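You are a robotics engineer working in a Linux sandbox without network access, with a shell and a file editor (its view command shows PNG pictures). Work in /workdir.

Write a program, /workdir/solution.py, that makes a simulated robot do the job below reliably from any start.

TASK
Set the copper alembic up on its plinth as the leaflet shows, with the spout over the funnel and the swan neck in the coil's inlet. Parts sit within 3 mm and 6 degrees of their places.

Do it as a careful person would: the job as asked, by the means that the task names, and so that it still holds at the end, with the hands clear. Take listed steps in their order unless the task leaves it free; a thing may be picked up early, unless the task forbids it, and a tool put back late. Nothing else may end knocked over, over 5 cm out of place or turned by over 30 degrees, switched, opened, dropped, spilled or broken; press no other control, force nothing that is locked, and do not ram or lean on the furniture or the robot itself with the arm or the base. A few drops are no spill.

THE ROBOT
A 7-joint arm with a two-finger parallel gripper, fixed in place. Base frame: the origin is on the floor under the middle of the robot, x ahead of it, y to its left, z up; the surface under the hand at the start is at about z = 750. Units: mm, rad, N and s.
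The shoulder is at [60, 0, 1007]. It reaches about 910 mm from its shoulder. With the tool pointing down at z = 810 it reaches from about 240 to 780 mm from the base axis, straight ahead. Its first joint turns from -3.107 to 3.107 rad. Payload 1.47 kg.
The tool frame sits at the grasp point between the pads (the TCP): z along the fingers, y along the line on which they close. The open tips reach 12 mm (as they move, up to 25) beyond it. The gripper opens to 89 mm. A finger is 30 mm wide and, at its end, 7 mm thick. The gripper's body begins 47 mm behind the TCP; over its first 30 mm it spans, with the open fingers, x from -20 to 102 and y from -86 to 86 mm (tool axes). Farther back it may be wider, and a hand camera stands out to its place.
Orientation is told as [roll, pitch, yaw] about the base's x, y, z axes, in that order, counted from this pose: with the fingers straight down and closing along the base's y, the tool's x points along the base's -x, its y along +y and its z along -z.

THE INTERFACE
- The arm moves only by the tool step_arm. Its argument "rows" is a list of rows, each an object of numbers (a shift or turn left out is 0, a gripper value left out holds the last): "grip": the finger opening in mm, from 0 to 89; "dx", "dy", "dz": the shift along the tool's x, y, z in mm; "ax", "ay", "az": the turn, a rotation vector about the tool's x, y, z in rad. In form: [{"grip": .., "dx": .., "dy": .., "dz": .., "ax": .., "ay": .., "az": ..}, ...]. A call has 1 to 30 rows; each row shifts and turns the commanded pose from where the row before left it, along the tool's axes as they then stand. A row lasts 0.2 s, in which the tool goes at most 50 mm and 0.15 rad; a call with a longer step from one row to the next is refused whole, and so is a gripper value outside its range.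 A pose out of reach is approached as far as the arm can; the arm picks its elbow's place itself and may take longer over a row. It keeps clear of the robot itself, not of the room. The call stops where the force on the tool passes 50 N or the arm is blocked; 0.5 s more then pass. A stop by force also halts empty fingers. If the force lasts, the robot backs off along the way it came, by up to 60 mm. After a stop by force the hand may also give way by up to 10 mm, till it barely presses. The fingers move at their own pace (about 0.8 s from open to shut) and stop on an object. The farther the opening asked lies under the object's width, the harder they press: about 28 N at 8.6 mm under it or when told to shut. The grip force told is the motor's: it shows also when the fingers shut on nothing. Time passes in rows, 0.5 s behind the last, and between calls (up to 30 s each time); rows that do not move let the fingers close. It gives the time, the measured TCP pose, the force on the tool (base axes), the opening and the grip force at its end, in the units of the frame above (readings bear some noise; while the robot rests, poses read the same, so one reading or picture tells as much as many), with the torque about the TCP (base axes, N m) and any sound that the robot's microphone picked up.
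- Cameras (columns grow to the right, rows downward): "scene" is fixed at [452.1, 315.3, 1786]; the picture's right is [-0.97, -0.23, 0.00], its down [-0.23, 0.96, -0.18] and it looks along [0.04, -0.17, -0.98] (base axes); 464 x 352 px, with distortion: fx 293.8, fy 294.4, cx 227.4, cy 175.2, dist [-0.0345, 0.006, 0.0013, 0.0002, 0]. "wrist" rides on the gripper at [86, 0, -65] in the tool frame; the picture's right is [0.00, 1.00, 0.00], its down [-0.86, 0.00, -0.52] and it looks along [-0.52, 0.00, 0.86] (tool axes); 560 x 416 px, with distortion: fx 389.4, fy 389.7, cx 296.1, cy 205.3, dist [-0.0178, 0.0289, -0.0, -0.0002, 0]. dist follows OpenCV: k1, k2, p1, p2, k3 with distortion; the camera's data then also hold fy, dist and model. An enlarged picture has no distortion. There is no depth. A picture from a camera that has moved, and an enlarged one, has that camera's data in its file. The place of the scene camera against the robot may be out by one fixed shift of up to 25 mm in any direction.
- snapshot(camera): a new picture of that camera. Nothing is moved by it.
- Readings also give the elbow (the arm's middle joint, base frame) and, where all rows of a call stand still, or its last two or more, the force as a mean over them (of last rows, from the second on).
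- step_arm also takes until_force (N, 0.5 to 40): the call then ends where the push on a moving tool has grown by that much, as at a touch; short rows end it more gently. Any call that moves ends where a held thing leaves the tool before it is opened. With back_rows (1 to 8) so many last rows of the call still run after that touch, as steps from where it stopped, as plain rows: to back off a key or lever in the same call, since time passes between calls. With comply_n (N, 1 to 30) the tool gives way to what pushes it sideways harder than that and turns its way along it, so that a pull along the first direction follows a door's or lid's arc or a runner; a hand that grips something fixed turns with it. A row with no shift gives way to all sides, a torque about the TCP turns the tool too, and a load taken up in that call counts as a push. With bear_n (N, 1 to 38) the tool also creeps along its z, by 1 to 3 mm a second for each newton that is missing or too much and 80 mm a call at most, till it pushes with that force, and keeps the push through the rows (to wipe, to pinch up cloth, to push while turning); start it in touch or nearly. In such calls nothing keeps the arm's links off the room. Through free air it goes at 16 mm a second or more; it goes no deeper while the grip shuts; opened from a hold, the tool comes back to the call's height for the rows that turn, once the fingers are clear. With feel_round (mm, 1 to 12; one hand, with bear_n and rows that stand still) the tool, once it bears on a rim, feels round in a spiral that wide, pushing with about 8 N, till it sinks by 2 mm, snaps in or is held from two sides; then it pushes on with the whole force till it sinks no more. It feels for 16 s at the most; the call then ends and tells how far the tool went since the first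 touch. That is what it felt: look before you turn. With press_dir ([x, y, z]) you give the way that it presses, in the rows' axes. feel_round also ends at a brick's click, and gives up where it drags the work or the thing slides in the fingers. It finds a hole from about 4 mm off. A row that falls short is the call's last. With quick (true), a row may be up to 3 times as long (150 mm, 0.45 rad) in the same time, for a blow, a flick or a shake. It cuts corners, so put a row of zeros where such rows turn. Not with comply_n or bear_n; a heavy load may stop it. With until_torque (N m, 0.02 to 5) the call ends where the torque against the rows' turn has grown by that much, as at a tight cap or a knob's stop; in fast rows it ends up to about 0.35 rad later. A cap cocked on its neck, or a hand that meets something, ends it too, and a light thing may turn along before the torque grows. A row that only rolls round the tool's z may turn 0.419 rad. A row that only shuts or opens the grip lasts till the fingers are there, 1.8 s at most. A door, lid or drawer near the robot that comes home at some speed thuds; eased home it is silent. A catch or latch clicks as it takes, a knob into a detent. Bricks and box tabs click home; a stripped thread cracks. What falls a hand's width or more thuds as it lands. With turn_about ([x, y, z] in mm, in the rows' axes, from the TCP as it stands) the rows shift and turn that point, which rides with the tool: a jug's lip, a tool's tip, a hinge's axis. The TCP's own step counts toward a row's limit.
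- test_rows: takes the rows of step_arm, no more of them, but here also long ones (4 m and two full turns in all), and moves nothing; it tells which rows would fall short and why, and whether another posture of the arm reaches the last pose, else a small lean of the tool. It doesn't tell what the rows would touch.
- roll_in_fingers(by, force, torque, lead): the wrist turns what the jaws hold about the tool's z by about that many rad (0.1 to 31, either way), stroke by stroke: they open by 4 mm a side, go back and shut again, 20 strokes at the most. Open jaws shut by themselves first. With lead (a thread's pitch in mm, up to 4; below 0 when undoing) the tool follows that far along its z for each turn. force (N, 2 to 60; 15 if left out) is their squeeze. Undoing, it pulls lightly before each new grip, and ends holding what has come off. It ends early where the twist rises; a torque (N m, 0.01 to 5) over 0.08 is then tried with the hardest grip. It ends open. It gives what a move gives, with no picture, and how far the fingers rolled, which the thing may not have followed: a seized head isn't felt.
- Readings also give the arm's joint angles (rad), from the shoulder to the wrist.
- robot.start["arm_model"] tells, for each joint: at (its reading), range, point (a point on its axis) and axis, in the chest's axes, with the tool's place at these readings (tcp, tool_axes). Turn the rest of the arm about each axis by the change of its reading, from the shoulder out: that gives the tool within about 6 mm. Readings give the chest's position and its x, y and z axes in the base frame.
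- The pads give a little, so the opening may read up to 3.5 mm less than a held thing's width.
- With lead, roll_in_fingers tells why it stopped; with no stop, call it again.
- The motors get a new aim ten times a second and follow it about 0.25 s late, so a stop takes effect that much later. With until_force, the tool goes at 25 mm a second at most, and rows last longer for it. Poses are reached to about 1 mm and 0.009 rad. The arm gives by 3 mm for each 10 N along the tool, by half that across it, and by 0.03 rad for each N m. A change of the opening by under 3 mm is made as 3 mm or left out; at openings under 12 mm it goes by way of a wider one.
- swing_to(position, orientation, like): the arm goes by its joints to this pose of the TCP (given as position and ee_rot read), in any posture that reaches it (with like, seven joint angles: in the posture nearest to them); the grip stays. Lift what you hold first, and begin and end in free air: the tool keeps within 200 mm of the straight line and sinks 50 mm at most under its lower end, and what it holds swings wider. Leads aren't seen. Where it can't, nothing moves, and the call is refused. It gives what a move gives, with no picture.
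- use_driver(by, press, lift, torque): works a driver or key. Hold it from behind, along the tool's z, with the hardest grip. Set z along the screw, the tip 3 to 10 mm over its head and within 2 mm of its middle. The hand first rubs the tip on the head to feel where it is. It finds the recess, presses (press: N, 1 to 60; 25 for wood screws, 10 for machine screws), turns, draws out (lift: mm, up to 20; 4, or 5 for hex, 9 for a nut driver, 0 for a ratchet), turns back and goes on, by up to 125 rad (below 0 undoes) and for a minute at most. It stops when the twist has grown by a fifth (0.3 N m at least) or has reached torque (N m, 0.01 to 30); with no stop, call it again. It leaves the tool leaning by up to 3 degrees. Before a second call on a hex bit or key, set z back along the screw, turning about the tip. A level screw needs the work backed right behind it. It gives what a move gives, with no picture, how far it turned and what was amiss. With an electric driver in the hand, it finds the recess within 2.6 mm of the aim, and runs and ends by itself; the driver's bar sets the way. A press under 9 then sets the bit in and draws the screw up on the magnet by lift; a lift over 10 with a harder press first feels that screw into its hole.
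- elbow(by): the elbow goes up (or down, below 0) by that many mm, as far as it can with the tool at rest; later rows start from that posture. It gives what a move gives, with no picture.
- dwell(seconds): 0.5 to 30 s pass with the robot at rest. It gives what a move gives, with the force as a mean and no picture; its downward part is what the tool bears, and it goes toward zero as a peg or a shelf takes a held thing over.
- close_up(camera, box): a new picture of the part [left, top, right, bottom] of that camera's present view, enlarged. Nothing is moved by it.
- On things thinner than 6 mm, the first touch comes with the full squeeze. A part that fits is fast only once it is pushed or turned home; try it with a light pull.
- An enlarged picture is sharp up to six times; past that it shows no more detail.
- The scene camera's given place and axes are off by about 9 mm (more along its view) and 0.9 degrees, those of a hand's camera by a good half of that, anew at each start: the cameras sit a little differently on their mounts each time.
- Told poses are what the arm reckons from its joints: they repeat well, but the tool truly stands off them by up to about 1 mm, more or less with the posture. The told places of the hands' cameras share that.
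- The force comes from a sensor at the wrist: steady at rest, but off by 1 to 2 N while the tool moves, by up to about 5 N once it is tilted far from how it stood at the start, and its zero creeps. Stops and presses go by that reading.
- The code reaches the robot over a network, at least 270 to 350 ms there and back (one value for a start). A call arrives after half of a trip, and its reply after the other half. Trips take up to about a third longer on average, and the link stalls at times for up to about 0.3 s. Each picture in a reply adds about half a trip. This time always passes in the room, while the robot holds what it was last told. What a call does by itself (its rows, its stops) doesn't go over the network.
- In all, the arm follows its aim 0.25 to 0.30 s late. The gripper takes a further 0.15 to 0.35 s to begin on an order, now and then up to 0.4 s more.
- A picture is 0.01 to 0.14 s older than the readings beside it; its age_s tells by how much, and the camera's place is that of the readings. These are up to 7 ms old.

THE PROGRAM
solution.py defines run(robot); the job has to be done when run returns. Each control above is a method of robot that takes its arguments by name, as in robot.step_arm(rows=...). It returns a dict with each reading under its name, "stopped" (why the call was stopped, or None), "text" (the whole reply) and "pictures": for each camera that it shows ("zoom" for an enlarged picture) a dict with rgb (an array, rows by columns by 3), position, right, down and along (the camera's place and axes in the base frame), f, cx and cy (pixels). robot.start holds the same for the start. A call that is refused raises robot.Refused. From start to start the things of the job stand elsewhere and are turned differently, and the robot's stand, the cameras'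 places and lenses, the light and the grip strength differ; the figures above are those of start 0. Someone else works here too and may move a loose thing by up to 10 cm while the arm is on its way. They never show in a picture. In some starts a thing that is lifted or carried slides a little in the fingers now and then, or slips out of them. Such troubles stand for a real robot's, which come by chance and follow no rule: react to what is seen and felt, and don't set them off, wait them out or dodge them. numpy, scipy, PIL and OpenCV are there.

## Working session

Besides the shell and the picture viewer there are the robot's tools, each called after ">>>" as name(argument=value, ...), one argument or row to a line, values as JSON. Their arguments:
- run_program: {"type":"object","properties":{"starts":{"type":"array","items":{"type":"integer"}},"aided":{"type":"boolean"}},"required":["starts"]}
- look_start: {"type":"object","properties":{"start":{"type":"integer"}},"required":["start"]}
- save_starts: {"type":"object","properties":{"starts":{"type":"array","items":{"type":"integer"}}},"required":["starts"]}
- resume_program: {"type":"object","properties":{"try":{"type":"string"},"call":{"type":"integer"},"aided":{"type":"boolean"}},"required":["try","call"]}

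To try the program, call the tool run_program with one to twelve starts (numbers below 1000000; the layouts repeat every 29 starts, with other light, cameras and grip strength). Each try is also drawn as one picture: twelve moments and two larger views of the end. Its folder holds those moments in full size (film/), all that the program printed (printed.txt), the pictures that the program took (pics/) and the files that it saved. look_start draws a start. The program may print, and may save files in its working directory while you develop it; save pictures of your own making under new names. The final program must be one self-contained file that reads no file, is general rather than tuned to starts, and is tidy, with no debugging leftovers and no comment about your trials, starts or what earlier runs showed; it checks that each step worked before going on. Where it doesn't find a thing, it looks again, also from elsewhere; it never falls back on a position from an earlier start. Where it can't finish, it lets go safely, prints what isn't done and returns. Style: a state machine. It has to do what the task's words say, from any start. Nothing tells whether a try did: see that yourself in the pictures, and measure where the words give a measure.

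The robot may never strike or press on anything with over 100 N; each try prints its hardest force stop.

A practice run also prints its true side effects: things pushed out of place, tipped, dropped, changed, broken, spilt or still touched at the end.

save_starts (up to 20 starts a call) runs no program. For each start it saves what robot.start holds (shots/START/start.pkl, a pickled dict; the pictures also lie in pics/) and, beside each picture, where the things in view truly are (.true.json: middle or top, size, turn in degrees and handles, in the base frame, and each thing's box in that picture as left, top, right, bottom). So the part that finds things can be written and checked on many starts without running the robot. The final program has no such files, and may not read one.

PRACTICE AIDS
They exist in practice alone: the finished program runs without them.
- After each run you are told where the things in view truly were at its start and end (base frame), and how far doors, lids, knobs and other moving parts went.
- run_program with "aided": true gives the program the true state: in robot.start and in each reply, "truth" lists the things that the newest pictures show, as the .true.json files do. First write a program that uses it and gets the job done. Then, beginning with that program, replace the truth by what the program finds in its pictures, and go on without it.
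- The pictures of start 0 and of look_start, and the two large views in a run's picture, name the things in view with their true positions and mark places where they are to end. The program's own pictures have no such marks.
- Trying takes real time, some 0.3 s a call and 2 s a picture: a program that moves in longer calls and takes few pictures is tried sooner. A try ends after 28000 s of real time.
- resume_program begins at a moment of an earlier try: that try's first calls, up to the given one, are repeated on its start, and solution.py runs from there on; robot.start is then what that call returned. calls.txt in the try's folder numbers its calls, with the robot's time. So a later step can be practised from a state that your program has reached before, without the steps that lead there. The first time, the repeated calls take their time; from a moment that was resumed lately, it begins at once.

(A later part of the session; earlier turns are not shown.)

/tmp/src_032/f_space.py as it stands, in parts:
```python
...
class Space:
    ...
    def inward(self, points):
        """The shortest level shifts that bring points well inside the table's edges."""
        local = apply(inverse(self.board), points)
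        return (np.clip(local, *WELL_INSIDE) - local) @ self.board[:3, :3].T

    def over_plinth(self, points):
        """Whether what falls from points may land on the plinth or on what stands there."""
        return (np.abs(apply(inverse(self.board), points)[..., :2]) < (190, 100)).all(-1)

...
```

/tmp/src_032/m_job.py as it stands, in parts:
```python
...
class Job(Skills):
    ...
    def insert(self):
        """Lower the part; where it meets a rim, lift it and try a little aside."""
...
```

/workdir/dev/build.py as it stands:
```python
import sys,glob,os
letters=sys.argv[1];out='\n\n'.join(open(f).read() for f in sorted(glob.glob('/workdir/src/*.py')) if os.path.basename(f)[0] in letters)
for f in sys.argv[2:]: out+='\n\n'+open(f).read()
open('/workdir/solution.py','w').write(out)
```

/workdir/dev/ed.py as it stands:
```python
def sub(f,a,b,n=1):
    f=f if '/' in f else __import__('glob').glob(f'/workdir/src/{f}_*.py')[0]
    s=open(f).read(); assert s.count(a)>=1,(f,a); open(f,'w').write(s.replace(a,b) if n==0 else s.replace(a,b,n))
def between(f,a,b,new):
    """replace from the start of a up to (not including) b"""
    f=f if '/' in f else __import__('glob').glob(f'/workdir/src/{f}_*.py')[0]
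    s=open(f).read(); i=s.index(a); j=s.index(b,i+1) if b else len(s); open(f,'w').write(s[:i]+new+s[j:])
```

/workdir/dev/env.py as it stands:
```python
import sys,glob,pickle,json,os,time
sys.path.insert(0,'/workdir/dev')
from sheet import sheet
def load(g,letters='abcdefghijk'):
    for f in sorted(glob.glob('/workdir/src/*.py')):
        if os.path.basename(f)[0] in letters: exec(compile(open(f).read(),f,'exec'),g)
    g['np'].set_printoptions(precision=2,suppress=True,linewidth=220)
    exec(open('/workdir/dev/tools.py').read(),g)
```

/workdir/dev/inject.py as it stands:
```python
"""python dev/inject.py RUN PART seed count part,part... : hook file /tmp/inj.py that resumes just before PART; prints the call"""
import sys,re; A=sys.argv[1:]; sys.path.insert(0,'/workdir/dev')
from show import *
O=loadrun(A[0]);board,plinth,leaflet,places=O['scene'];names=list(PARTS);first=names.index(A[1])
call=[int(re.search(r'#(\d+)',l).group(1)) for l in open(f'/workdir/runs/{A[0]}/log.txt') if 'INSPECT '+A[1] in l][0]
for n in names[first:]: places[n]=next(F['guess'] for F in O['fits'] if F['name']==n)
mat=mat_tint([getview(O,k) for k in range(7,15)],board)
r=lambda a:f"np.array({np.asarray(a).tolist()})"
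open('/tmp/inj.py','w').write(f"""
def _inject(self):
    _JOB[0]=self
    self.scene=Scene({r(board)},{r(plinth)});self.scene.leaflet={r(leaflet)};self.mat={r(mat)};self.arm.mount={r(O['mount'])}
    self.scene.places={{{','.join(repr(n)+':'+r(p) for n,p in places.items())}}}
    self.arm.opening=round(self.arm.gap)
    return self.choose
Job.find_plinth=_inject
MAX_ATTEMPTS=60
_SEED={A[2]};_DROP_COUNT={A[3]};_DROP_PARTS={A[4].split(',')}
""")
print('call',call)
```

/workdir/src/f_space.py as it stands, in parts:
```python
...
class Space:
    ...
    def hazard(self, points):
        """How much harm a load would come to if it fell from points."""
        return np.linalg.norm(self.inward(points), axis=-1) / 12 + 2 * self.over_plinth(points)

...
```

```bash
cd /workdir && grep -c "DROP" runs/*/log.txt | grep -v ":0"; ls -la dev/drops.py dev/inject.py; ls -lad runs/02[0-6]*| awk '{print $6,$7,$8,$9}' | head -40
```

```text
runs/020_start203/log.txt:6
runs/020_start211/log.txt:5
runs/020_start212/log.txt:1
runs/021_start209/log.txt:2
-rw-r--r-- 1 agent agent 1498 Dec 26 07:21 dev/drops.py
-rw-r--r-- 1 agent agent 1089 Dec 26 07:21 dev/inject.py
Dec 26 07:02 runs/020_start203
Dec 26 06:58 runs/020_start211
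Dec 26 07:03 runs/020_start212
Dec 26 07:42 runs/021_start209
Dec 26 08:31 runs/022_start206
Dec 26 08:21 runs/022_start208
Dec 26 08:28 runs/022_start210
Dec 26 08:27 runs/022_start216
Dec 26 08:26 runs/022_start221
Dec 26 08:22 runs/022_start222
Dec 26 08:31 runs/022_start228
Dec 26 08:34 runs/022_start230
Dec 26 08:51 runs/023_start206
Dec 26 09:34 runs/023_start208
Dec 26 09:40 runs/023_start210
Dec 26 09:38 runs/023_start213
Dec 26 09:32 runs/023_start214
Dec 26 09:40 runs/023_start216
Dec 26 08:53 runs/023_start219
Dec 26 09:46 runs/023_start230
Dec 26 10:04 runs/024_start206
Dec 26 10:23 runs/024_start207
Dec 26 10:22 runs/024_start216
Dec 26 10:22 runs/024_start219
Dec 26 10:21 runs/024_start220
Dec 26 10:21 runs/024_start223
Dec 26 11:08 runs/024_start224
Dec 26 09:56 runs/024_start225
Dec 26 16:00 runs/024_start227
Dec 26 10:26 runs/024_start231
Dec 26 16:33 runs/026_start206
Dec 26 16:31 runs/026_start224
Dec 26 16:41 runs/026_start225
Dec 26 16:31 runs/026_start227
Dec 26 16:32 runs/026_start232
Dec 26 16:31 runs/026_start235
```

```bash
cd /workdir && python - <<'EOF'
import sys; sys.path.insert(0,'dev')
from ed import *
sub('f','''        return np.linalg.norm(self.inward(points), axis=-1) / 12 + 2 * self.over_plinth(points)''',
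'''        heights = np.asarray(points)[..., 2] - self.board[2, 3]
        return np.linalg.norm(self.inward(points), axis=-1) / 12 + (1 + heights / 60) * self.over_plinth(points)''')
EOF
time V=thermometer python dev/t_route.py | tail -40
```

```text
0 [[147, -120, 28], [186, -139, 31], [300, -45, 48]] 20
0 [[300, -45, 48], [110, -177, 63], [-56, -115, 277], [-90, 0, 277]] 25
3 [[330, -140, 29], [330, -140, 139], [300, -45, 93], [300, -45, 48]] 25
3 [[300, -45, 48], [75, -170, 64], [-72, -119, 278], [-90, 0, 277]] 25
6 [[80, -150, 28], [80, -150, 73], [129, -144, 35], [300, -45, 48]] 23
6 [[300, -45, 48], [59, -169, 63], [-82, -120, 277], [-90, 0, 277]] 29
9 [[169, 29, 29], [239, -148, 48], [300, -45, 48]] 28
9 [[300, -45, 48], [75, -170, 63], [-72, -119, 277], [-90, 0, 277]] 25
12 [[195, -99, 29], [210, -150, 17]] 20
12 [[210, -150, 29], [300, -45, 48]] 22
12 [[300, -45, 48], [75, -170, 63], [-72, -119, 277], [-90, 0, 277]] 25
15 [[292, -150, 30], [246, -120, 45], [300, -45, 48]] 20
15 [[300, -45, 48], [95, -181, 63], [-67, -118, 278], [-90, 0, 277]] 25
18 [[330, -7, 29], [280, -80, 85], [300, -45, 48]] 19
18 [[300, -45, 48], [75, -170, 63], [-72, -119, 278], [-90, 0, 277]] 25
21 [[330, -10, 29], [305, -38, 52], [300, -45, 48]] 31
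21 [[300, -45, 48], [94, -178, 63], [-65, -117, 277], [-90, 0, 277]] 25
24 [[303, 111, 29], [312, 23, 48], [300, -45, 48]] 33
24 [[300, -45, 48], [94, -181, 63], [-67, -118, 277], [-90, 0, 277]] 25
27 [[23, -150, 28], [-210, -120, 17]] 20
27 [[-210, -120, 29], [-210, -120, 139], [3, -243, 121], [300, -45, 48]] 26
27 [[300, -45, 48], [238, -148, 48], [70, -162, 160], [-71, -119, 277], [-90, 0, 277]] 28
part           rows legs h>130 h>200 over edge sumh cpu
burner       [12.4  1.9  0.   0.   0.4  0.1  9.7  0.3]
stove ring   [12.9  2.2  0.   0.   4.2  0.  13.5  0.3]
boiler       [10.5  2.   2.1  0.   4.3  0.  12.3  0.2]
column       [15.7  2.  10.   0.   5.8  0.  21.9  0.7]
sieve        [17.8  2.3 13.3  9.2  7.6  0.  31.6  1.5]
helmet       [22.2  2.4 15.   7.7  5.8  1.6 35.4  2. ]
pedestal     [7.6 1.1 0.1 0.  0.4 0.  6.7 0.1]
phial        [20.8  2.8  8.1  4.6  4.3  0.6 28.4  1.8]
funnel       [19.   2.2  3.7  1.   5.2  2.2 20.7  0.9]
bucket       [17.3  2.1 12.4  0.   6.4  0.  24.   0.6]
coil         [19.   2.2 12.9  7.3  4.2  0.4 31.2  1.3]
swan neck    [10.9  1.3  8.2  5.2  8.8  0.  19.5  2.2]
thermometer  [24.7  2.5  6.7  4.7  1.9  2.3 27.7  1.8]
all [242.7  30.2 102.   46.1  62.2  10.1 319.4  16. ]
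real	2m41.307s
user	2m41.226s
sys	0m0.198s
```

```bash
cd /workdir && sed -n '614,$p' runs/032_start1069/log.txt | grep -v "fit[0-9]* <genexpr>\|fit[0-9]* check_oth" | cut -c1-210 | head -90
```

```text
 970.2 #523 SEARCH thermometer
 974.7 #525    grip 89.0 gap 88.8 force 0.1 f[ 0.3  0.3 -0.2] dz 1.5 q[ 0.13 -0.32  0.01  2.18 -0.09  0.58 -0.68]
 977.9 #528    own thermometer 0.35
 993.4 #538    found [166, 167, 168, 169] [('thermometer', 0.58, array([ 397.12, -139.77,  773.7 ]), '')]
 993.4 #538 REVIEW thermometer
1001.9 #542    fit272 review          swan neck   v[170, 171] sup 0.74 n  609 d[ 0.07 -0.56  0.5 ] r[-0.48  0.23  0.15]
1001.9 #542    fit273 review          coil        v[170, 171] sup 0.41 n  893 d[-0.06 -0.81 -0.21] r[-0.8  -0.07  0.2 ]
1001.9 #542    fit274 review          bucket      v[170, 171] sup 0.63 n 1117 d[-0.43 -0.13  0.08] r[-0.25  0.07  0.02]
1001.9 #542    fit275 review          funnel      v[170, 171] sup 0.65 n  305 d[-0.85 -0.92 -0.12] r[ 0.06 -0.06  0.  ]
1001.9 #542    fit276 review          phial       v[170, 171] sup 0.59 n  352 d[-0.66 -0.39 -0.08] r[-0.26  0.2  -0.01]
1001.9 #542    fit277 review          pedestal    v[170, 171] sup 0.68 n  438 d[-1.39 -0.53 -0.09] r[-0.13  0.27  0.  ]
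1001.9 #542    fit278 review          helmet      v[170, 171] sup 0.68 n  356 d[ 0.14  0.56 -0.61] r[ 0.18 -0.02  0.  ]
1001.9 #542    fit279 review          sieve       v[170, 171] sup 0.00 n    0 d[0. 0. 0.] r[0. 0. 0.]
1001.9 #542    fit280 review          column      v[170, 171] sup 0.45 n  459 d[-0.35  0.38  0.09] r[ 0.02 -0.45  0.  ]
1001.9 #542    fit281 review          boiler      v[170, 171] sup 0.59 n  685 d[-0.75  0.14  0.05] r[-0.02  0.37 -0.  ]
1001.9 #542    fit282 review          stove ring  v[170, 171] sup 0.40 n  574 d[-0.62 -0.01 -0.08] r[-0.15  0.11 -0.24]
1001.9 #542    fit283 review          burner      v[170, 171] sup 0.47 n   69 d[-0.31 -0.23 -0.08] r[0.06 0.03 0.  ]
1001.9 #542 INSPECT thermometer
1009.6 #546    found [172, 173] []
1009.6 #546    PRINT The thermometer is not where it was.
1009.6 #546    seen 
1009.6 #546 SEARCH thermometer
1020.4 #554    found [174, 175, 176, 177] []
1041.5 #570    found [178, 179, 180, 181, 182, 183, 184, 185] []
1064.2 #584    found [178, 179, 180, 181, 182, 183, 184, 185, 186, 187, 188, 189, 190, 191, 192] []
1064.2 #584 SEARCH thermometer
1086.3 #600    found [193, 194, 195, 196, 197, 198, 199, 200] []
1098.1 #607    swing 3.0s move 1.13 dq[ 0.15 -0.   -0.15 -0.   -0.02  0.    0.01] e[-0.71 -0.2   1.23] None
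1108.2 #614    found [193, 194, 195, 196, 197, 198, 199, 200, 201, 202, 203, 204, 205, 206, 207] []
1108.2 #614 SEARCH thermometer
1130.5 #630    found [208, 209, 210, 211, 212, 213, 214, 215] []
1153.4 #644    found [208, 209, 210, 211, 212, 213, 214, 215, 216, 217, 218, 219, 220, 221, 222] [('thermometer', 0.35, array([ 714.  , -486.  ,  774.71]), '')]
1153.4 #644 INSPECT thermometer
1163.7 #648    found [223, 224] []
1163.7 #648    PRINT The thermometer is not where it was.
1163.7 #648    seen 
1163.7 #648 SEARCH thermometer
1174.5 #656    found [225, 226, 227, 228] []
1198.2 #672    found [229, 230, 231, 232, 233, 234, 235, 236] []
1221.7 #686    found [229, 230, 231, 232, 233, 234, 235, 236, 237, 238, 239, 240, 241, 242, 243] [('thermometer', 0.34, array([ 709.96, -486.32,  774.28]), '')]
1221.7 #686 INSPECT thermometer
1232.7 #690    found [244, 245] [('thermometer', 0.25, array([ 772.27, -358.24,  784.08]), '')]
1232.7 #690    PRINT The thermometer is not where it was.
1232.7 #690    seen 
1232.7 #690 SEARCH thermometer
1244.1 #698    found [246, 247, 248, 249] []
1264.8 #714    found [250, 251, 252, 253, 254, 255, 256, 257] [('thermometer', 0.28, array([ 659.08, -481.97,  774.36]), '')]
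1264.8 #714 INSPECT thermometer
1269.2 #715    swing 4.4s move 1.11 dq[ 0.    0.   -0.01 -0.    0.01  0.   -0.01] e[-1.72 -2.89 -0.78] None
1273.8 #718    found [258, 259] []
1273.8 #718    PRINT The thermometer is not where it was.
1273.8 #718    seen 
1273.8 #718 SEARCH thermometer
1285.0 #726    found [260, 261, 262, 263] []
1306.0 #742    found [264, 265, 266, 267, 268, 269, 270, 271] [('thermometer', 0.29, array([ 399.19, -130.88,  773.81]), '')]
1306.0 #742 INSPECT thermometer
1317.1 #747    found [272, 273] []
1317.1 #747    PRINT The thermometer is not where it was.
1317.1 #747    seen 
1317.1 #747 SEARCH thermometer
1328.6 #755    found [274, 275, 276, 277] []
1349.9 #771    found [278, 279, 280, 281, 282, 283, 284, 285] []
1363.1 #778    swing 3.8s move 1.14 dq[ 0.16 -0.   -0.15 -0.   -0.02 -0.    0.01] e[ 0.49 -0.3  -0.17] None
1372.5 #785    found [278, 279, 280, 281, 282, 283, 284, 285, 286, 287, 288, 289, 290, 291, 292] [('thermometer', 0.35, array([ 714.47, -486.06,  774.02]), '')]
1372.5 #785 INSPECT thermometer
1382.2 #789    found [293, 294] []
1382.2 #789    PRINT The thermometer is not where it was.
1382.2 #789    seen 
1382.2 #789 SEARCH thermometer
1393.5 #797    found [295, 296, 297, 298] []
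1416.5 #813    found [299, 300, 301, 302, 303, 304, 305, 306] [('thermometer', 0.31, array([ 652.92, -480.84,  774.48]), '')]
1416.5 #813 INSPECT thermometer
1420.8 #814    swing 4.3s move 1.10 dq[ 0.    0.01 -0.02 -0.02  0.02  0.01 -0.01] e[-1.1  -2.89 -1.12] None
1425.5 #817    found [307, 308] []
1425.5 #817    PRINT The thermometer is not where it was.
1425.5 #817    seen 
1425.5 #817 SEARCH thermometer
1436.1 #825    found [309, 310, 311, 312] [('thermometer', 0.33, array([ 383.48, -430.34,  756.03]), '')]
1436.1 #825 INSPECT thermometer
1443.5 #829    found [313, 314] []
1443.5 #829    PRINT The thermometer is not where it was.
1443.5 #829    seen 
1443.5 #829 SEARCH thermometer
1454.8 #837    found [315, 316, 317, 318] [('thermometer', 0.35, array([ 396.23, -219.89,  773.45]), '')]
1454.8 #837 INSPECT thermometer
1462.6 #841    found [319, 320] []
1462.6 #841    PRINT The thermometer is not where it was.
1462.6 #841    seen 
1462.6 #841 SEARCH thermometer
1474.7 #849    found [321, 322, 323, 324] []
```

```bash
cd /workdir && python dev/show.py 032_start1069 3 1 v166 v167 v168 v169 v172 v173; grep -n "SOUND" runs/032_start1069/log.txt | cut -c1-150
```

```text
594: 956.4 #520    SOUND  [[1.0, 0.0, 0.0], [0.0, 1.0, 0.0], [0.0, 0.0, 1.0]] | heard: thud | stopped in row 20: the held thing left the tool; the com
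610: 964.5 #521    SOUND  [[1.0, 0.0, 0.0], [0.0, 1.0, 0.0], [0.0, 0.0, 1.0]] | heard: thud
```

View /workdir/view/a.png

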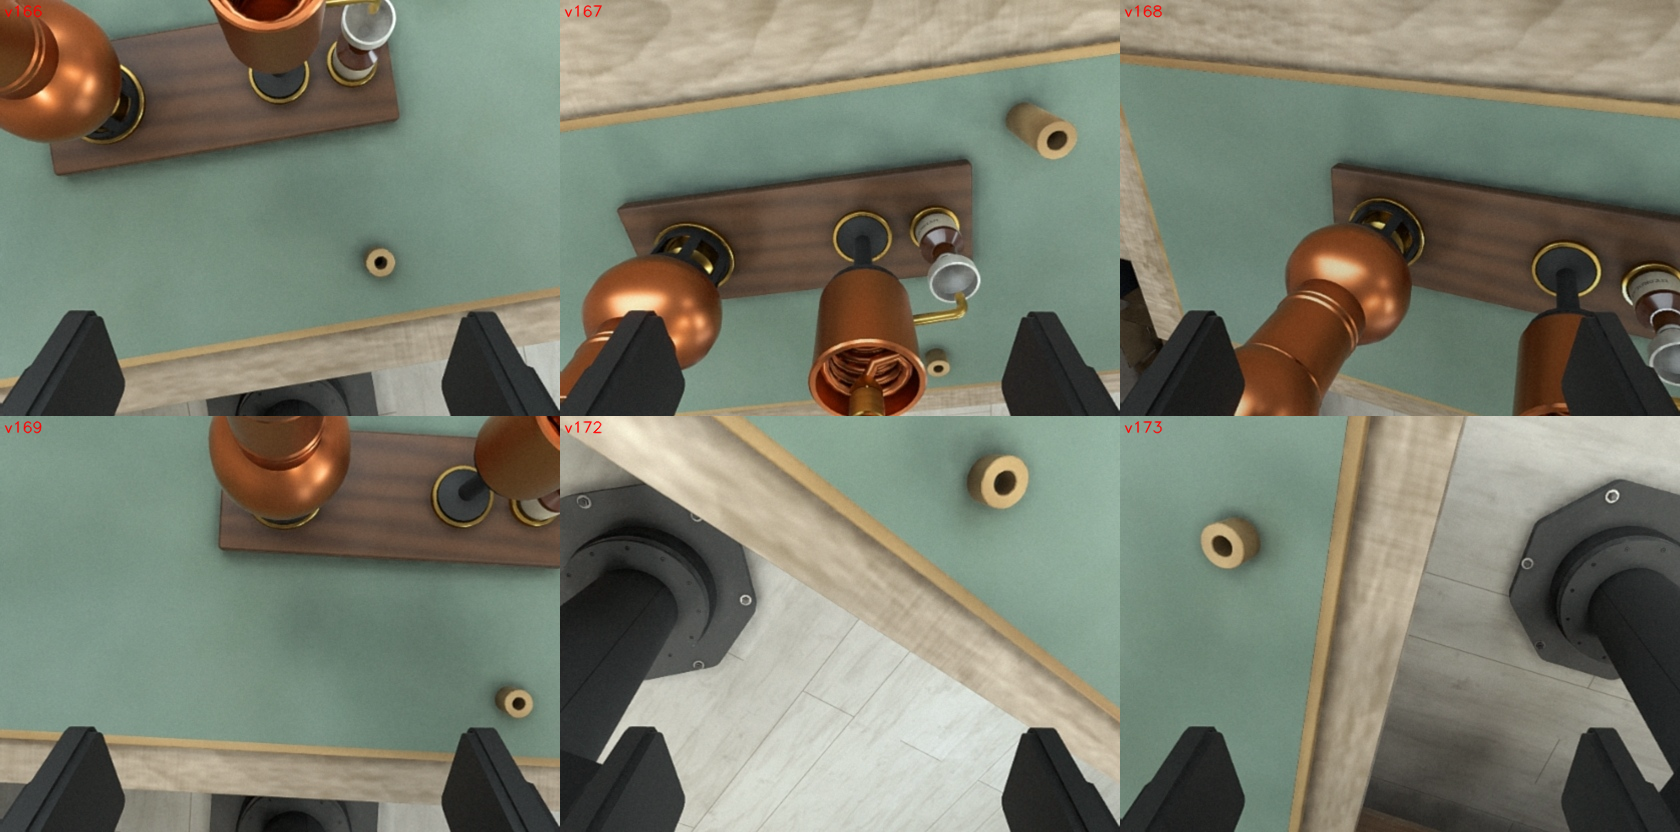

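```bash
cd /workdir && python dev/build.py abcdefghijklm dev/hooks.py
```

```text
(no output)
```

>>> run_program(
  starts=[1071,1072,1073,1074,1075,1076,1077,1078,1079,1080,1081,1082],
)

```text
start 1071: the program ran to its end; ended at 877 s after 479 calls; force stops 0; side effects: none; picture: runs/033_start1071/film.png
truly, at the start (base frame, mm): spirit burner middle [235.0, 397.0, 779.0], turned -110.0 degrees; stove ring middle [35.0, 582.0, 782.0], turned 92.0 degrees; copper boiler middle [192.0, 519.0, 792.0], turned 46.0 degrees; copper column middle [403.0, 575.0, 779.0], turned -172.0 degrees; petal sieve middle [261.0, 672.0, 786.0], turned -164.0 degrees; onion helmet middle [110.0, 454.0, 789.0], turned 120.0 degrees; cooler pedestal middle [416.0, 199.0, 802.0], turned 119.0 degrees; receiver phial middle [559.0, 231.0, 785.0], turned 110.0 degrees; phial funnel middle [236.0, 266.0, 776.0], turned 19.0 degrees; cooling bucket middle [577.0, 18.0, 785.0], turned -78.0 degrees; cooling coil middle [387.0, 119.0, 796.0], turned -59.0 degrees; swan neck pipe middle [620.0, 269.0, 801.0], turned -45.0 degrees; dial thermometer middle [301.0, 268.0, 765.0], turned -19.0 degrees; alembic kit board middle [358.0, 358.0, 783.0], turned -45.0 degrees
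truly, at the end (base frame, mm): spirit burner middle [328.0, 455.0, 793.0], turned -110.0 degrees; stove ring middle [328.0, 455.0, 799.0], turned 135.0 degrees; copper boiler middle [327.0, 455.0, 853.0], turned 30.0 degrees; copper column middle [328.0, 455.0, 903.0], turned 55.0 degrees; onion helmet middle [329.0, 455.0, 949.0], turned -153.0 degrees; cooler pedestal middle [427.0, 356.0, 816.0], turned 134.0 degrees; receiver phial middle [467.0, 315.0, 799.0], turned 49.0 degrees; phial funnel middle [467.0, 316.0, 830.0], turned -56.0 degrees; cooling bucket middle [439.0, 344.0, 885.0], turned -45.0 degrees; cooling coil middle [427.0, 356.0, 899.0], turned -44.0 degrees; swan neck pipe middle [376.0, 407.0, 965.0], turned -45.0 degrees; dial thermometer middle [328.0, 455.0, 1012.0], turned -45.0 degrees; alembic kit board middle [358.0, 358.0, 783.0], turned -45.0 degrees; walnut plinth middle [391.0, 391.0, 769.0], turned -45.0 degrees
The alembic is set up.

start 1072: the program ran to its end; ended at 1010 s after 536 calls; force stops 0; side effects: none; picture: runs/033_start1072/film.png
truly, at the start (base frame, mm): spirit burner middle [535.0, 173.0, 779.0], turned 44.0 degrees; stove ring middle [461.0, 353.0, 785.0], turned -97.0 degrees; copper boiler middle [685.0, 351.0, 792.0], turned -60.0 degrees; copper column middle [807.0, 202.0, 774.0], turned -138.0 degrees; petal sieve middle [445.0, 153.0, 786.0], turned 137.0 degrees; onion helmet middle [638.0, 225.0, 789.0], turned -84.0 degrees; cooler pedestal middle [648.0, -277.0, 802.0], turned -49.0 degrees; receiver phial middle [522.0, 261.0, 785.0], turned -177.0 degrees; phial funnel middle [430.0, 8.0, 767.0], turned -6.0 degrees; cooling bucket middle [595.0, -386.0, 786.0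], turned -4.0 degrees; cooling coil middle [422.0, -334.0, 792.0], turned -116.0 degrees; swan neck pipe middle [729.0, -248.0, 801.0], turned -90.0 degrees; dial thermometer middle [735.0, -118.0, 765.0], turned 171.0 degrees
truly, at the end (base frame, mm): spirit burner middle [653.0, 90.0, 793.0], turned 44.0 degrees; stove ring middle [654.0, 91.0, 799.0], turned -30.0 degrees; copper boiler middle [654.0, 91.0, 853.0], turned -75.0 degrees; copper column middle [654.0, 91.0, 903.0], turned -94.0 degrees; onion helmet middle [653.0, 91.0, 949.0], turned -176.0 degrees; cooler pedestal middle [653.0, -50.0, 816.0], turned -20.0 degrees; receiver phial middle [654.0, -108.0, 799.0], turned 78.0 degrees; phial funnel middle [654.0, -108.0, 830.0], turned -67.0 degrees; cooling bucket middle [653.0, -67.0, 885.0], turned -89.0 degrees; cooling coil middle [653.0, -50.0, 899.0], turned -89.0 degrees; swan neck pipe middle [653.0, 23.0, 965.0], turned -90.0 degrees; dial thermometer middle [653.0, 91.0, 1012.0], turned -90.0 degrees; alembic kit board middle [606.0, 0.0, 783.0], turned -90.0 degrees; walnut plinth middle [653.0, 0.0, 769.0], turned -90.0 degrees
The pedestal is not where it was.
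The thermometer is not where it was.
grasp: things have changed round the coil
The thermometer is not where it was.
grasp: things have changed round the coil
The alembic is set up.

start 1073: the program ran to its end; ended at 821 s after 444 calls; force stops 0; side effects: none; picture: runs/033_start1073/film.png
truly, at the start (base frame, mm): spirit burner middle [502.0, 271.0, 779.0], turned -141.0 degrees; stove ring middle [495.0, 378.0, 785.0], turned -161.0 degrees; copper boiler middle [589.0, 300.0, 792.0], turned -2.0 degrees; copper column middle [563.0, 486.0, 779.0], turned -66.0 degrees; petal sieve middle [499.0, 185.0, 786.0], turned 81.0 degrees; onion helmet middle [750.0, 319.0, 789.0], turned 158.0 degrees; cooler pedestal middle [509.0, -113.0, 802.0], turned -76.0 degrees; receiver phial middle [420.0, 154.0, 776.0], turned 125.0 degrees; phial funnel middle [578.0, -298.0, 767.0], turned -9.0 degrees; cooling bucket middle [449.0, 45.0, 790.0], turned -60.0 degrees; cooling coil middle [414.0, -93.0, 791.0], turned 27.0 degrees; swan neck pipe middle [728.0, -148.0, 801.0], turned -90.0 degrees; dial thermometer middle [533.0, -47.0, 765.0], turned 154.0 degrees
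truly, at the end (base frame, mm): spirit burner middle [653.0, 190.0, 793.0], turned -155.0 degrees; stove ring middle [653.0, 191.0, 799.0], turned 150.0 degrees; copper boiler middle [653.0, 190.0, 853.0], turned -17.0 degrees; copper column middle [653.0, 191.0, 903.0], turned 128.0 degrees; onion helmet middle [653.0, 190.0, 949.0], turned 143.0 degrees; cooler pedestal middle [654.0, 50.0, 816.0], turned -61.0 degrees; receiver phial middle [654.0, -8.0, 799.0], turned 4.0 degrees; phial funnel middle [653.0, -8.0, 830.0], turned -53.0 degrees; cooling bucket middle [653.0, 33.0, 885.0], turned -91.0 degrees; cooling coil middle [653.0, 50.0, 899.0], turned -89.0 degrees; swan neck pipe middle [653.0, 122.0, 965.0], turned -90.0 degrees; dial thermometer middle [653.0, 190.0, 1012.0], turned -90.0 degrees; alembic kit board middle [606.0, 100.0, 783.0], turned -90.0 degrees; walnut plinth middle [654.0, 100.0, 769.0], turned -90.0 degrees
The alembic is set up.

start 1074: the program ran to its end; ended at 1002 s after 519 calls; force stops 0; side effects: none; picture: runs/033_start1074/film.png
truly, at the start (base frame, mm): spirit burner middle [651.0, 127.0, 779.0], turned 150.0 degrees; stove ring middle [400.0, 283.0, 785.0], turned -166.0 degrees; copper boiler middle [518.0, 346.0, 792.0], turned 168.0 degrees; copper column middle [636.0, 278.0, 783.0], turned -128.0 degrees; petal sieve middle [420.0, -58.0, 786.0], turned 6.0 degrees; onion helmet middle [488.0, 211.0, 789.0], turned 105.0 degrees; cooler pedestal middle [461.0, -136.0, 802.0], turned -87.0 degrees; receiver phial middle [525.0, -247.0, 785.0], turned -67.0 degrees; phial funnel middle [379.0, -336.0, 776.0], turned 61.0 degrees; cooling bucket middle [473.0, -388.0, 786.0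], turned 3.0 degrees; cooling coil middle [322.0, -181.0, 792.0], turned 20.0 degrees; swan neck pipe middle [629.0, -248.0, 801.0], turned -90.0 degrees; dial thermometer middle [677.0, -320.0, 772.0], turned 77.0 degrees; alembic kit board middle [506.0, 0.0, 783.0], turned -90.0 degrees; walnut plinth middle [554.0, 0.0, 769.0], turned -90.0 degrees
truly, at the end (base frame, mm): spirit burner middle [553.0, 90.0, 793.0], turned 165.0 degrees; stove ring middle [553.0, 90.0, 799.0], turned 149.0 degrees; copper boiler middle [552.0, 90.0, 853.0], turned 152.0 degrees; copper column middle [553.0, 90.0, 903.0], turned -143.0 degrees; onion helmet middle [554.0, 90.0, 949.0], turned -150.0 degrees; cooler pedestal middle [554.0, -50.0, 816.0], turned -72.0 degrees; receiver phial middle [554.0, -108.0, 799.0], turned -96.0 degrees; phial funnel middle [554.0, -107.0, 830.0], turned 46.0 degrees; cooling bucket middle [553.0, -67.0, 885.0], turned -90.0 degrees; cooling coil middle [552.0, -50.0, 899.0], turned -91.0 degrees; swan neck pipe middle [553.0, 22.0, 965.0], turned -90.0 degrees; dial thermometer middle [553.0, 90.0, 1012.0], turned -90.0 degrees; alembic kit board middle [506.0, 0.0, 783.0], turned -90.0 degrees; walnut plinth middle [554.0, 0.0, 769.0], turned -90.0 degrees
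carry: the arm stopped: stopped in row 6: the held thing left the tool; the commanded pose is now the measured one
The sieve is not where it was.
carry: the arm stopped: stopped in row 9: the held thing left the tool; the commanded pose is now the measured one
The sieve is not where it was.
The alembic is set up.

start 1075: the program ran to its end; ended at 1109 s after 608 calls; force stops 0; side effects: none; picture: runs/033_start1075/film.png
truly, at the start (base frame, mm): spirit burner middle [525.0, 248.0, 776.0], turned 17.0 degrees; stove ring middle [562.0, 333.0, 785.0], turned -76.0 degrees; copper boiler middle [671.0, 445.0, 788.0], turned -129.0 degrees; copper column middle [698.0, 245.0, 783.0], turned -90.0 degrees; petal sieve middle [520.0, 40.0, 782.0], turned 1.0 degrees; onion helmet middle [847.0, 189.0, 789.0], turned -87.0 degrees; cooler pedestal middle [640.0, -252.0, 802.0], turned 112.0 degrees; receiver phial middle [519.0, -16.0, 776.0], turned -1.0 degrees; phial funnel middle [748.0, -317.0, 776.0], turned -123.0 degrees; cooling bucket middle [541.0, -287.0, 790.0], turned 162.0 degrees; cooling coil middle [616.0, 150.0, 796.0], turned -26.0 degrees; swan neck pipe middle [829.0, -198.0, 801.0], turned -90.0 degrees; dial thermometer middle [710.0, -209.0, 765.0], turned 40.0 degrees; alembic kit board middle [706.0, 50.0, 783.0], turned -90.0 degrees; walnut plinth middle [753.0, 50.0, 769.0], turned -90.0 degrees
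truly, at the end (base frame, mm): stove ring middle [753.0, 140.0, 799.0], turned -30.0 degrees; copper boiler middle [754.0, 141.0, 853.0], turned -144.0 degrees; copper column middle [754.0, 141.0, 903.0], turned -75.0 degrees; onion helmet middle [754.0, 141.0, 949.0], turned -103.0 degrees; cooler pedestal middle [753.0, 0.0, 816.0], turned 172.0 degrees; receiver phial middle [753.0, -57.0, 799.0], turned -106.0 degrees; phial funnel middle [754.0, -57.0, 830.0], turned -5.0 degrees; cooling bucket middle [754.0, -17.0, 885.0], turned -90.0 degrees; cooling coil middle [754.0, 0.0, 899.0], turned -90.0 degrees; swan neck pipe middle [754.0, 73.0, 965.0], turned -90.0 degrees; dial thermometer middle [754.0, 141.0, 1012.0], turned -90.0 degrees; alembic kit board middle [706.0, 50.0, 783.0], turned -90.0 degrees; walnut plinth middle [754.0, 50.0, 769.0], turned -90.0 degrees
The alembic is set up.

start 1076: the program ran to its end; ended at 856 s after 451 calls; force stops 0; side effects: none; picture: runs/033_start1076/film.png
truly, at the start (base frame, mm): spirit burner middle [856.0, 120.0, 770.0], turned -178.0 degrees; stove ring middle [422.0, 379.0, 783.0], turned 161.0 degrees; copper boiler middle [580.0, 319.0, 792.0], turned 14.0 degrees; copper column middle [371.0, 38.0, 779.0], turned 40.0 degrees; petal sieve middle [597.0, 218.0, 786.0], turned -121.0 degrees; onion helmet middle [457.0, 145.0, 789.0], turned -115.0 degrees; cooler pedestal middle [612.0, -330.0, 802.0], turned -3.0 degrees; receiver phial middle [408.0, -63.0, 785.0], turned 7.0 degrees; cooling bucket middle [503.0, -235.0, 790.0], turned 174.0 degrees; cooling coil middle [406.0, -186.0, 796.0], turned -144.0 degrees; swan neck pipe middle [679.0, -248.0, 801.0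], turned -90.0 degrees; dial thermometer middle [464.0, -370.0, 765.0], turned -173.0 degrees; walnut plinth middle [603.0, 0.0, 769.0], turned -90.0 degrees; alembic kit board middle [556.0, 0.0, 783.0], turned -90.0 degrees; alembic leaflet middle [872.0, -197.0, 883.0], turned -92.0 degrees
truly, at the end (base frame, mm): spirit burner middle [603.0, 90.0, 793.0], turned -13.0 degrees; stove ring middle [604.0, 90.0, 799.0], turned 151.0 degrees; copper boiler middle [603.0, 91.0, 853.0], turned 11.0 degrees; copper column middle [604.0, 91.0, 903.0], turned -4.0 degrees; onion helmet middle [604.0, 90.0, 949.0], turned 8.0 degrees; cooler pedestal middle [604.0, -50.0, 816.0], turned 28.0 degrees; receiver phial middle [604.0, -108.0, 799.0], turned -53.0 degrees; phial funnel middle [604.0, -107.0, 830.0], turned 90.0 degrees; cooling bucket middle [604.0, -67.0, 885.0], turned -90.0 degrees; cooling coil middle [603.0, -50.0, 899.0], turned -91.0 degrees; swan neck pipe middle [604.0, 22.0, 965.0], turned -90.0 degrees; dial thermometer middle [604.0, 90.0, 1012.0], turned -90.0 degrees; alembic kit board middle [556.0, 0.0, 783.0], turned -90.0 degrees; walnut plinth middle [604.0, 0.0, 769.0], turned -90.0 degrees; alembic leaflet middle [872.0, -197.0, 883.0], turned -92.0 degrees
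The alembic is set up.

start 1077: the program ran to its end; ended at 865 s after 462 calls; force stops 0; side effects: none; picture: runs/033_start1077/film.png
truly, at the start (base frame, mm): spirit burner middle [474.0, -72.0, 775.0], turned -15.0 degrees; stove ring middle [531.0, 382.0, 783.0], turned -107.0 degrees; copper boiler middle [696.0, 348.0, 792.0], turned -138.0 degrees; copper column middle [559.0, 268.0, 783.0], turned 26.0 degrees; petal sieve middle [473.0, 140.0, 783.0], turned 76.0 degrees; onion helmet middle [847.0, 181.0, 784.0], turned -50.0 degrees; cooler pedestal middle [539.0, 25.0, 802.0], turned -63.0 degrees; receiver phial middle [740.0, -224.0, 785.0], turned 179.0 degrees; phial funnel middle [585.0, 153.0, 776.0], turned -77.0 degrees; cooling bucket middle [528.0, -351.0, 790.0], turned 89.0 degrees; cooling coil middle [592.0, -178.0, 796.0], turned -159.0 degrees; swan neck pipe middle [779.0, -248.0, 801.0], turned -90.0 degrees; dial thermometer middle [643.0, -271.0, 765.0], turned -147.0 degrees; alembic kit board middle [656.0, 0.0, 783.0], turned -90.0 degrees; walnut plinth middle [703.0, 0.0, 769.0], turned -90.0 degrees
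truly, at the end (base frame, mm): stove ring middle [703.0, 90.0, 799.0], turned -150.0 degrees; copper boiler middle [703.0, 91.0, 853.0], turned -153.0 degrees; copper column middle [703.0, 91.0, 903.0], turned 13.0 degrees; onion helmet middle [702.0, 91.0, 949.0], turned 47.0 degrees; cooler pedestal middle [703.0, -50.0, 816.0], turned -63.0 degrees; receiver phial middle [703.0, -108.0, 799.0], turned -122.0 degrees; phial funnel middle [703.0, -108.0, 830.0], turned -167.0 degrees; cooling bucket middle [704.0, -67.0, 885.0], turned -89.0 degrees; cooling coil middle [703.0, -50.0, 899.0], turned -89.0 degrees; swan neck pipe middle [702.0, 22.0, 965.0], turned -90.0 degrees; dial thermometer middle [703.0, 89.0, 1012.0], turned -90.0 degrees; alembic kit board middle [656.0, 0.0, 783.0], turned -90.0 degrees; walnut plinth middle [704.0, 0.0, 769.0], turned -90.0 degrees
grasp: the arm stopped: stopped in row 7: the held thing left the tool; the commanded pose is now the measured one
The stove ring is not where it was.
The alembic is set up.

start 1078: the program ran to its end; ended at 863 s after 459 calls; force stops 0; side effects: none; picture: runs/033_start1078/film.png
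truly, at the start (base frame, mm): spirit burner middle [461.0, 221.0, 779.0], turned 51.0 degrees; stove ring middle [429.0, 351.0, 785.0], turned 51.0 degrees; copper boiler middle [588.0, 351.0, 792.0], turned -161.0 degrees; copper column middle [717.0, 109.0, 774.0], turned 158.0 degrees; petal sieve middle [345.0, 352.0, 786.0], turned -5.0 degrees; onion helmet middle [549.0, 203.0, 789.0], turned -32.0 degrees; cooler pedestal middle [391.0, -185.0, 802.0], turned -157.0 degrees; receiver phial middle [316.0, -211.0, 776.0], turned 97.0 degrees; phial funnel middle [407.0, 41.0, 776.0], turned 176.0 degrees; cooling bucket middle [436.0, -388.0, 783.0], turned 140.0 degrees; cooling coil middle [572.0, -298.0, 796.0], turned -23.0 degrees; swan neck pipe middle [629.0, -248.0, 801.0], turned -90.0 degrees; dial thermometer middle [377.0, -62.0, 765.0], turned 14.0 degrees; alembic kit board middle [506.0, 0.0, 783.0], turned -90.0 degrees; walnut plinth middle [553.0, 0.0, 769.0], turned -90.0 degrees
truly, at the end (base frame, mm): spirit burner middle [554.0, 91.0, 793.0], turned 36.0 degrees; stove ring middle [553.0, 91.0, 799.0], turned 91.0 degrees; copper boiler middle [553.0, 91.0, 853.0], turned -177.0 degrees; copper column middle [554.0, 90.0, 903.0], turned 159.0 degrees; onion helmet middle [554.0, 90.0, 949.0], turned -92.0 degrees; cooler pedestal middle [554.0, -49.0, 816.0], turned -127.0 degrees; receiver phial middle [554.0, -107.0, 799.0], turned 37.0 degrees; phial funnel middle [554.0, -107.0, 830.0], turned 132.0 degrees; cooling bucket middle [553.0, -66.0, 885.0], turned -90.0 degrees; cooling coil middle [553.0, -49.0, 899.0], turned -88.0 degrees; swan neck pipe middle [554.0, 22.0, 965.0], turned -90.0 degrees; dial thermometer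 middle [554.0, 90.0, 1012.0], turned -89.0 degrees; alembic kit board middle [506.0, 0.0, 783.0], turned -90.0 degrees; walnut plinth middle [554.0, 0.0, 769.0], turned -90.0 degrees; alembic leaflet middle [806.0, -186.0, 883.0], turned -87.0 degrees
grasp: things have changed round the coil
The alembic is set up.

start 1079: the program ran to its end; ended at 895 s after 470 calls; force stops 0; side effects: none; picture: runs/033_start1079/film.png
truly, at the start (base frame, mm): spirit burner middle [374.0, 83.0, 776.0], turned 74.0 degrees; stove ring middle [496.0, 245.0, 785.0], turned -94.0 degrees; copper boiler middle [702.0, 181.0, 792.0], turned 42.0 degrees; copper column middle [590.0, 150.0, 783.0], turned -176.0 degrees; petal sieve middle [590.0, 228.0, 786.0], turned -83.0 degrees; onion helmet middle [794.0, 79.0, 774.0], turned 55.0 degrees; cooler pedestal middle [590.0, -325.0, 802.0], turned -83.0 degrees; receiver phial middle [514.0, -196.0, 785.0], turned -169.0 degrees; phial funnel middle [449.0, 61.0, 776.0], turned 108.0 degrees; cooling bucket middle [486.0, -53.0, 790.0], turned 88.0 degrees; cooling coil middle [371.0, -235.0, 792.0], turned -48.0 degrees; swan neck pipe middle [679.0, -298.0, 801.0], turned -90.0 degrees; dial thermometer middle [395.0, -130.0, 765.0], turned 168.0 degrees; alembic kit board middle [556.0, -50.0, 783.0], turned -90.0 degrees; walnut plinth middle [604.0, -50.0, 769.0], turned -90.0 degrees
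truly, at the end (base frame, mm): spirit burner middle [603.0, 40.0, 793.0], turned 45.0 degrees; stove ring middle [604.0, 40.0, 799.0], turned -90.0 degrees; copper boiler middle [603.0, 41.0, 853.0], turned 26.0 degrees; copper column middle [604.0, 40.0, 903.0], turned 139.0 degrees; onion helmet middle [604.0, 40.0, 949.0], turned 68.0 degrees; cooler pedestal middle [604.0, -100.0, 816.0], turned -68.0 degrees; receiver phial middle [604.0, -158.0, 799.0], turned 146.0 degrees; phial funnel middle [604.0, -158.0, 830.0], turned 2.0 degrees; cooling bucket middle [603.0, -117.0, 885.0], turned -90.0 degrees; cooling coil middle [603.0, -100.0, 899.0], turned -91.0 degrees; swan neck pipe middle [603.0, -28.0, 965.0], turned -90.0 degrees; dial thermometer middle [604.0, 40.0, 1012.0], turned -90.0 degrees; alembic kit board middle [556.0, -50.0, 783.0], turned -90.0 degrees; walnut plinth middle [604.0, -50.0, 769.0], turned -90.0 degrees
The alembic is set up.

start 1080: the program ran to its end; ended at 993 s after 559 calls; force stops 0; side effects: none; picture: runs/033_start1080/film.png
truly, at the start (base frame, mm): spirit burner middle [585.0, 35.0, 779.0], turned 96.0 degrees; stove ring middle [592.0, 323.0, 785.0], turned 16.0 degrees; copper boiler middle [767.0, 339.0, 792.0], turned -42.0 degrees; copper column middle [640.0, 409.0, 783.0], turned -156.0 degrees; petal sieve middle [469.0, 333.0, 782.0], turned 157.0 degrees; onion helmet middle [844.0, 221.0, 784.0], turned 28.0 degrees; cooler pedestal middle [722.0, -153.0, 802.0], turned -28.0 degrees; receiver phial middle [496.0, 18.0, 785.0], turned 167.0 degrees; phial funnel middle [469.0, -36.0, 767.0], turned -33.0 degrees; cooling bucket middle [566.0, -289.0, 790.0], turned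 -126.0 degrees; cooling coil middle [522.0, 170.0, 796.0], turned -134.0 degrees; swan neck pipe middle [779.0, -198.0, 801.0], turned -90.0 degrees; dial thermometer middle [561.0, -97.0, 765.0], turned 20.0 degrees; alembic kit board middle [656.0, 50.0, 783.0], turned -90.0 degrees; walnut plinth middle [703.0, 50.0, 769.0], turned -90.0 degrees
truly, at the end (base frame, mm): stove ring middle [704.0, 141.0, 799.0], turned -29.0 degrees; copper boiler middle [703.0, 141.0, 853.0], turned -14.0 degrees; copper column middle [703.0, 141.0, 903.0], turned -171.0 degrees; onion helmet middle [703.0, 141.0, 949.0], turned -17.0 degrees; cooler pedestal middle [703.0, 1.0, 816.0], turned -26.0 degrees; receiver phial middle [703.0, -57.0, 799.0], turned 90.0 degrees; phial funnel middle [704.0, -57.0, 830.0], turned -108.0 degrees; cooling bucket middle [703.0, -17.0, 885.0], turned -90.0 degrees; cooling coil middle [704.0, 0.0, 899.0], turned -89.0 degrees; swan neck pipe middle [703.0, 73.0, 965.0], turned -90.0 degrees; dial thermometer middle [703.0, 140.0, 1012.0], turned -90.0 degrees; alembic kit board middle [656.0, 50.0, 783.0], turned -90.0 degrees; walnut plinth middle [703.0, 50.0, 769.0], turned -90.0 degrees
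carry: the arm stopped: stopped in row 6: the held thing left the tool; the commanded pose is now the measured one
The pedestal is not where it was.
The thermometer is not where it was.
grasp: things have changed round the bucket
The alembic is set up.

start 1081: the program ran to its end; ended at 999 s after 533 calls; force stops 0; side effects: none; picture: runs/033_start1081/film.png
truly, at the start (base frame, mm): spirit burner middle [762.0, 171.0, 770.0], turned 65.0 degrees; stove ring middle [485.0, 272.0, 785.0], turned 77.0 degrees; copper boiler middle [701.0, 292.0, 792.0], turned 179.0 degrees; copper column middle [613.0, 301.0, 783.0], turned -23.0 degrees; petal sieve middle [364.0, -68.0, 781.0], turned -57.0 degrees; onion helmet middle [602.0, 196.0, 789.0], turned 150.0 degrees; cooler pedestal middle [578.0, -240.0, 802.0], turned 178.0 degrees; receiver phial middle [461.0, 33.0, 785.0], turned 26.0 degrees; phial funnel middle [445.0, 179.0, 776.0], turned -178.0 degrees; cooling bucket middle [441.0, -344.0, 790.0], turned 125.0 degrees; cooling coil middle [372.0, 97.0, 792.0], turned 60.0 degrees; swan neck pipe middle [679.0, -248.0, 801.0], turned -90.0 degrees; dial thermometer middle [715.0, -239.0, 765.0], turned 125.0 degrees
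truly, at the end (base frame, mm): spirit burner middle [604.0, 90.0, 793.0], turned -43.0 degrees; stove ring middle [603.0, 90.0, 799.0], turned 30.0 degrees; copper boiler middle [603.0, 90.0, 853.0], turned 117.0 degrees; copper column middle [603.0, 90.0, 903.0], turned -37.0 degrees; onion helmet middle [603.0, 89.0, 949.0], turned 89.0 degrees; cooler pedestal middle [604.0, -50.0, 816.0], turned -152.0 degrees; receiver phial middle [604.0, -108.0, 799.0], turned -33.0 degrees; phial funnel middle [604.0, -107.0, 830.0], turned 98.0 degrees; cooling bucket middle [603.0, -67.0, 885.0], turned -91.0 degrees; cooling coil middle [603.0, -51.0, 899.0], turned -89.0 degrees; swan neck pipe middle [603.0, 21.0, 965.0], turned -90.0 degrees; dial thermometer middle [603.0, 89.0, 1012.0], turned -90.0 degrees; alembic kit board middle [556.0, 0.0, 783.0], turned -90.0 degrees; walnut plinth middle [604.0, 0.0, 769.0], turned -90.0 degrees; alembic leaflet middle [899.0, -105.0, 883.0], turned -81.0 degrees
grasp: the arm stopped: stopped in row 5: the held thing left the tool; the commanded pose is now the measured one
The stove ring is not where it was.
grasp: the arm stopped: stopped in row 5: the held thing left the tool; the commanded pose is now the measured one
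The boiler is not where it was.
The alembic is set up.

start 1082: the program ran to its end; ended at 820 s after 434 calls; force stops 0; side effects: none; picture: runs/033_start1082/film.png
truly, at the start (base frame, mm): spirit burner middle [502.0, 107.0, 779.0], turned -121.0 degrees; stove ring middle [421.0, 198.0, 785.0], turned 78.0 degrees; copper boiler middle [652.0, 320.0, 792.0], turned 81.0 degrees; copper column middle [409.0, 116.0, 783.0], turned 171.0 degrees; petal sieve middle [744.0, 188.0, 782.0], turned 15.0 degrees; onion helmet middle [512.0, 192.0, 789.0], turned -110.0 degrees; cooler pedestal middle [539.0, -222.0, 802.0], turned 27.0 degrees; receiver phial middle [479.0, -92.0, 785.0], turned 51.0 degrees; phial funnel middle [377.0, -93.0, 767.0], turned 118.0 degrees; cooling bucket middle [454.0, -359.0, 790.0], turned -179.0 degrees; cooling coil middle [599.0, -346.0, 796.0], turned 110.0 degrees; swan neck pipe middle [679.0, -248.0, 801.0], turned -90.0 degrees; dial thermometer middle [632.0, -169.0, 765.0], turned -60.0 degrees; alembic kit board middle [556.0, 0.0, 783.0], turned -90.0 degrees; walnut plinth middle [603.0, 0.0, 769.0], turned -90.0 degrees
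truly, at the end (base frame, mm): spirit burner middle [604.0, 90.0, 793.0], turned -136.0 degrees; stove ring middle [604.0, 90.0, 799.0], turned 30.0 degrees; copper boiler middle [603.0, 90.0, 853.0], turned 65.0 degrees; copper column middle [604.0, 90.0, 903.0], turned 171.0 degrees; onion helmet middle [604.0, 90.0, 949.0], turned -6.0 degrees; cooler pedestal middle [604.0, -50.0, 816.0], turned 57.0 degrees; receiver phial middle [604.0, -107.0, 799.0], turned -3.0 degrees; phial funnel middle [603.0, -107.0, 830.0], turned 74.0 degrees; cooling bucket middle [604.0, -68.0, 885.0], turned -90.0 degrees; cooling coil middle [604.0, -50.0, 899.0], turned -89.0 degrees; swan neck pipe middle [603.0, 22.0, 965.0], turned -90.0 degrees; dial thermometer middle [604.0, 89.0, 1012.0], turned -90.0 degrees; alembic kit board middle [556.0, 0.0, 783.0], turned -90.0 degrees; walnut plinth middle [604.0, 0.0, 769.0], turned -90.0 degrees; alembic leaflet middle [871.0, -171.0, 883.0], turned -94.0 degrees
The alembic is set up.
```

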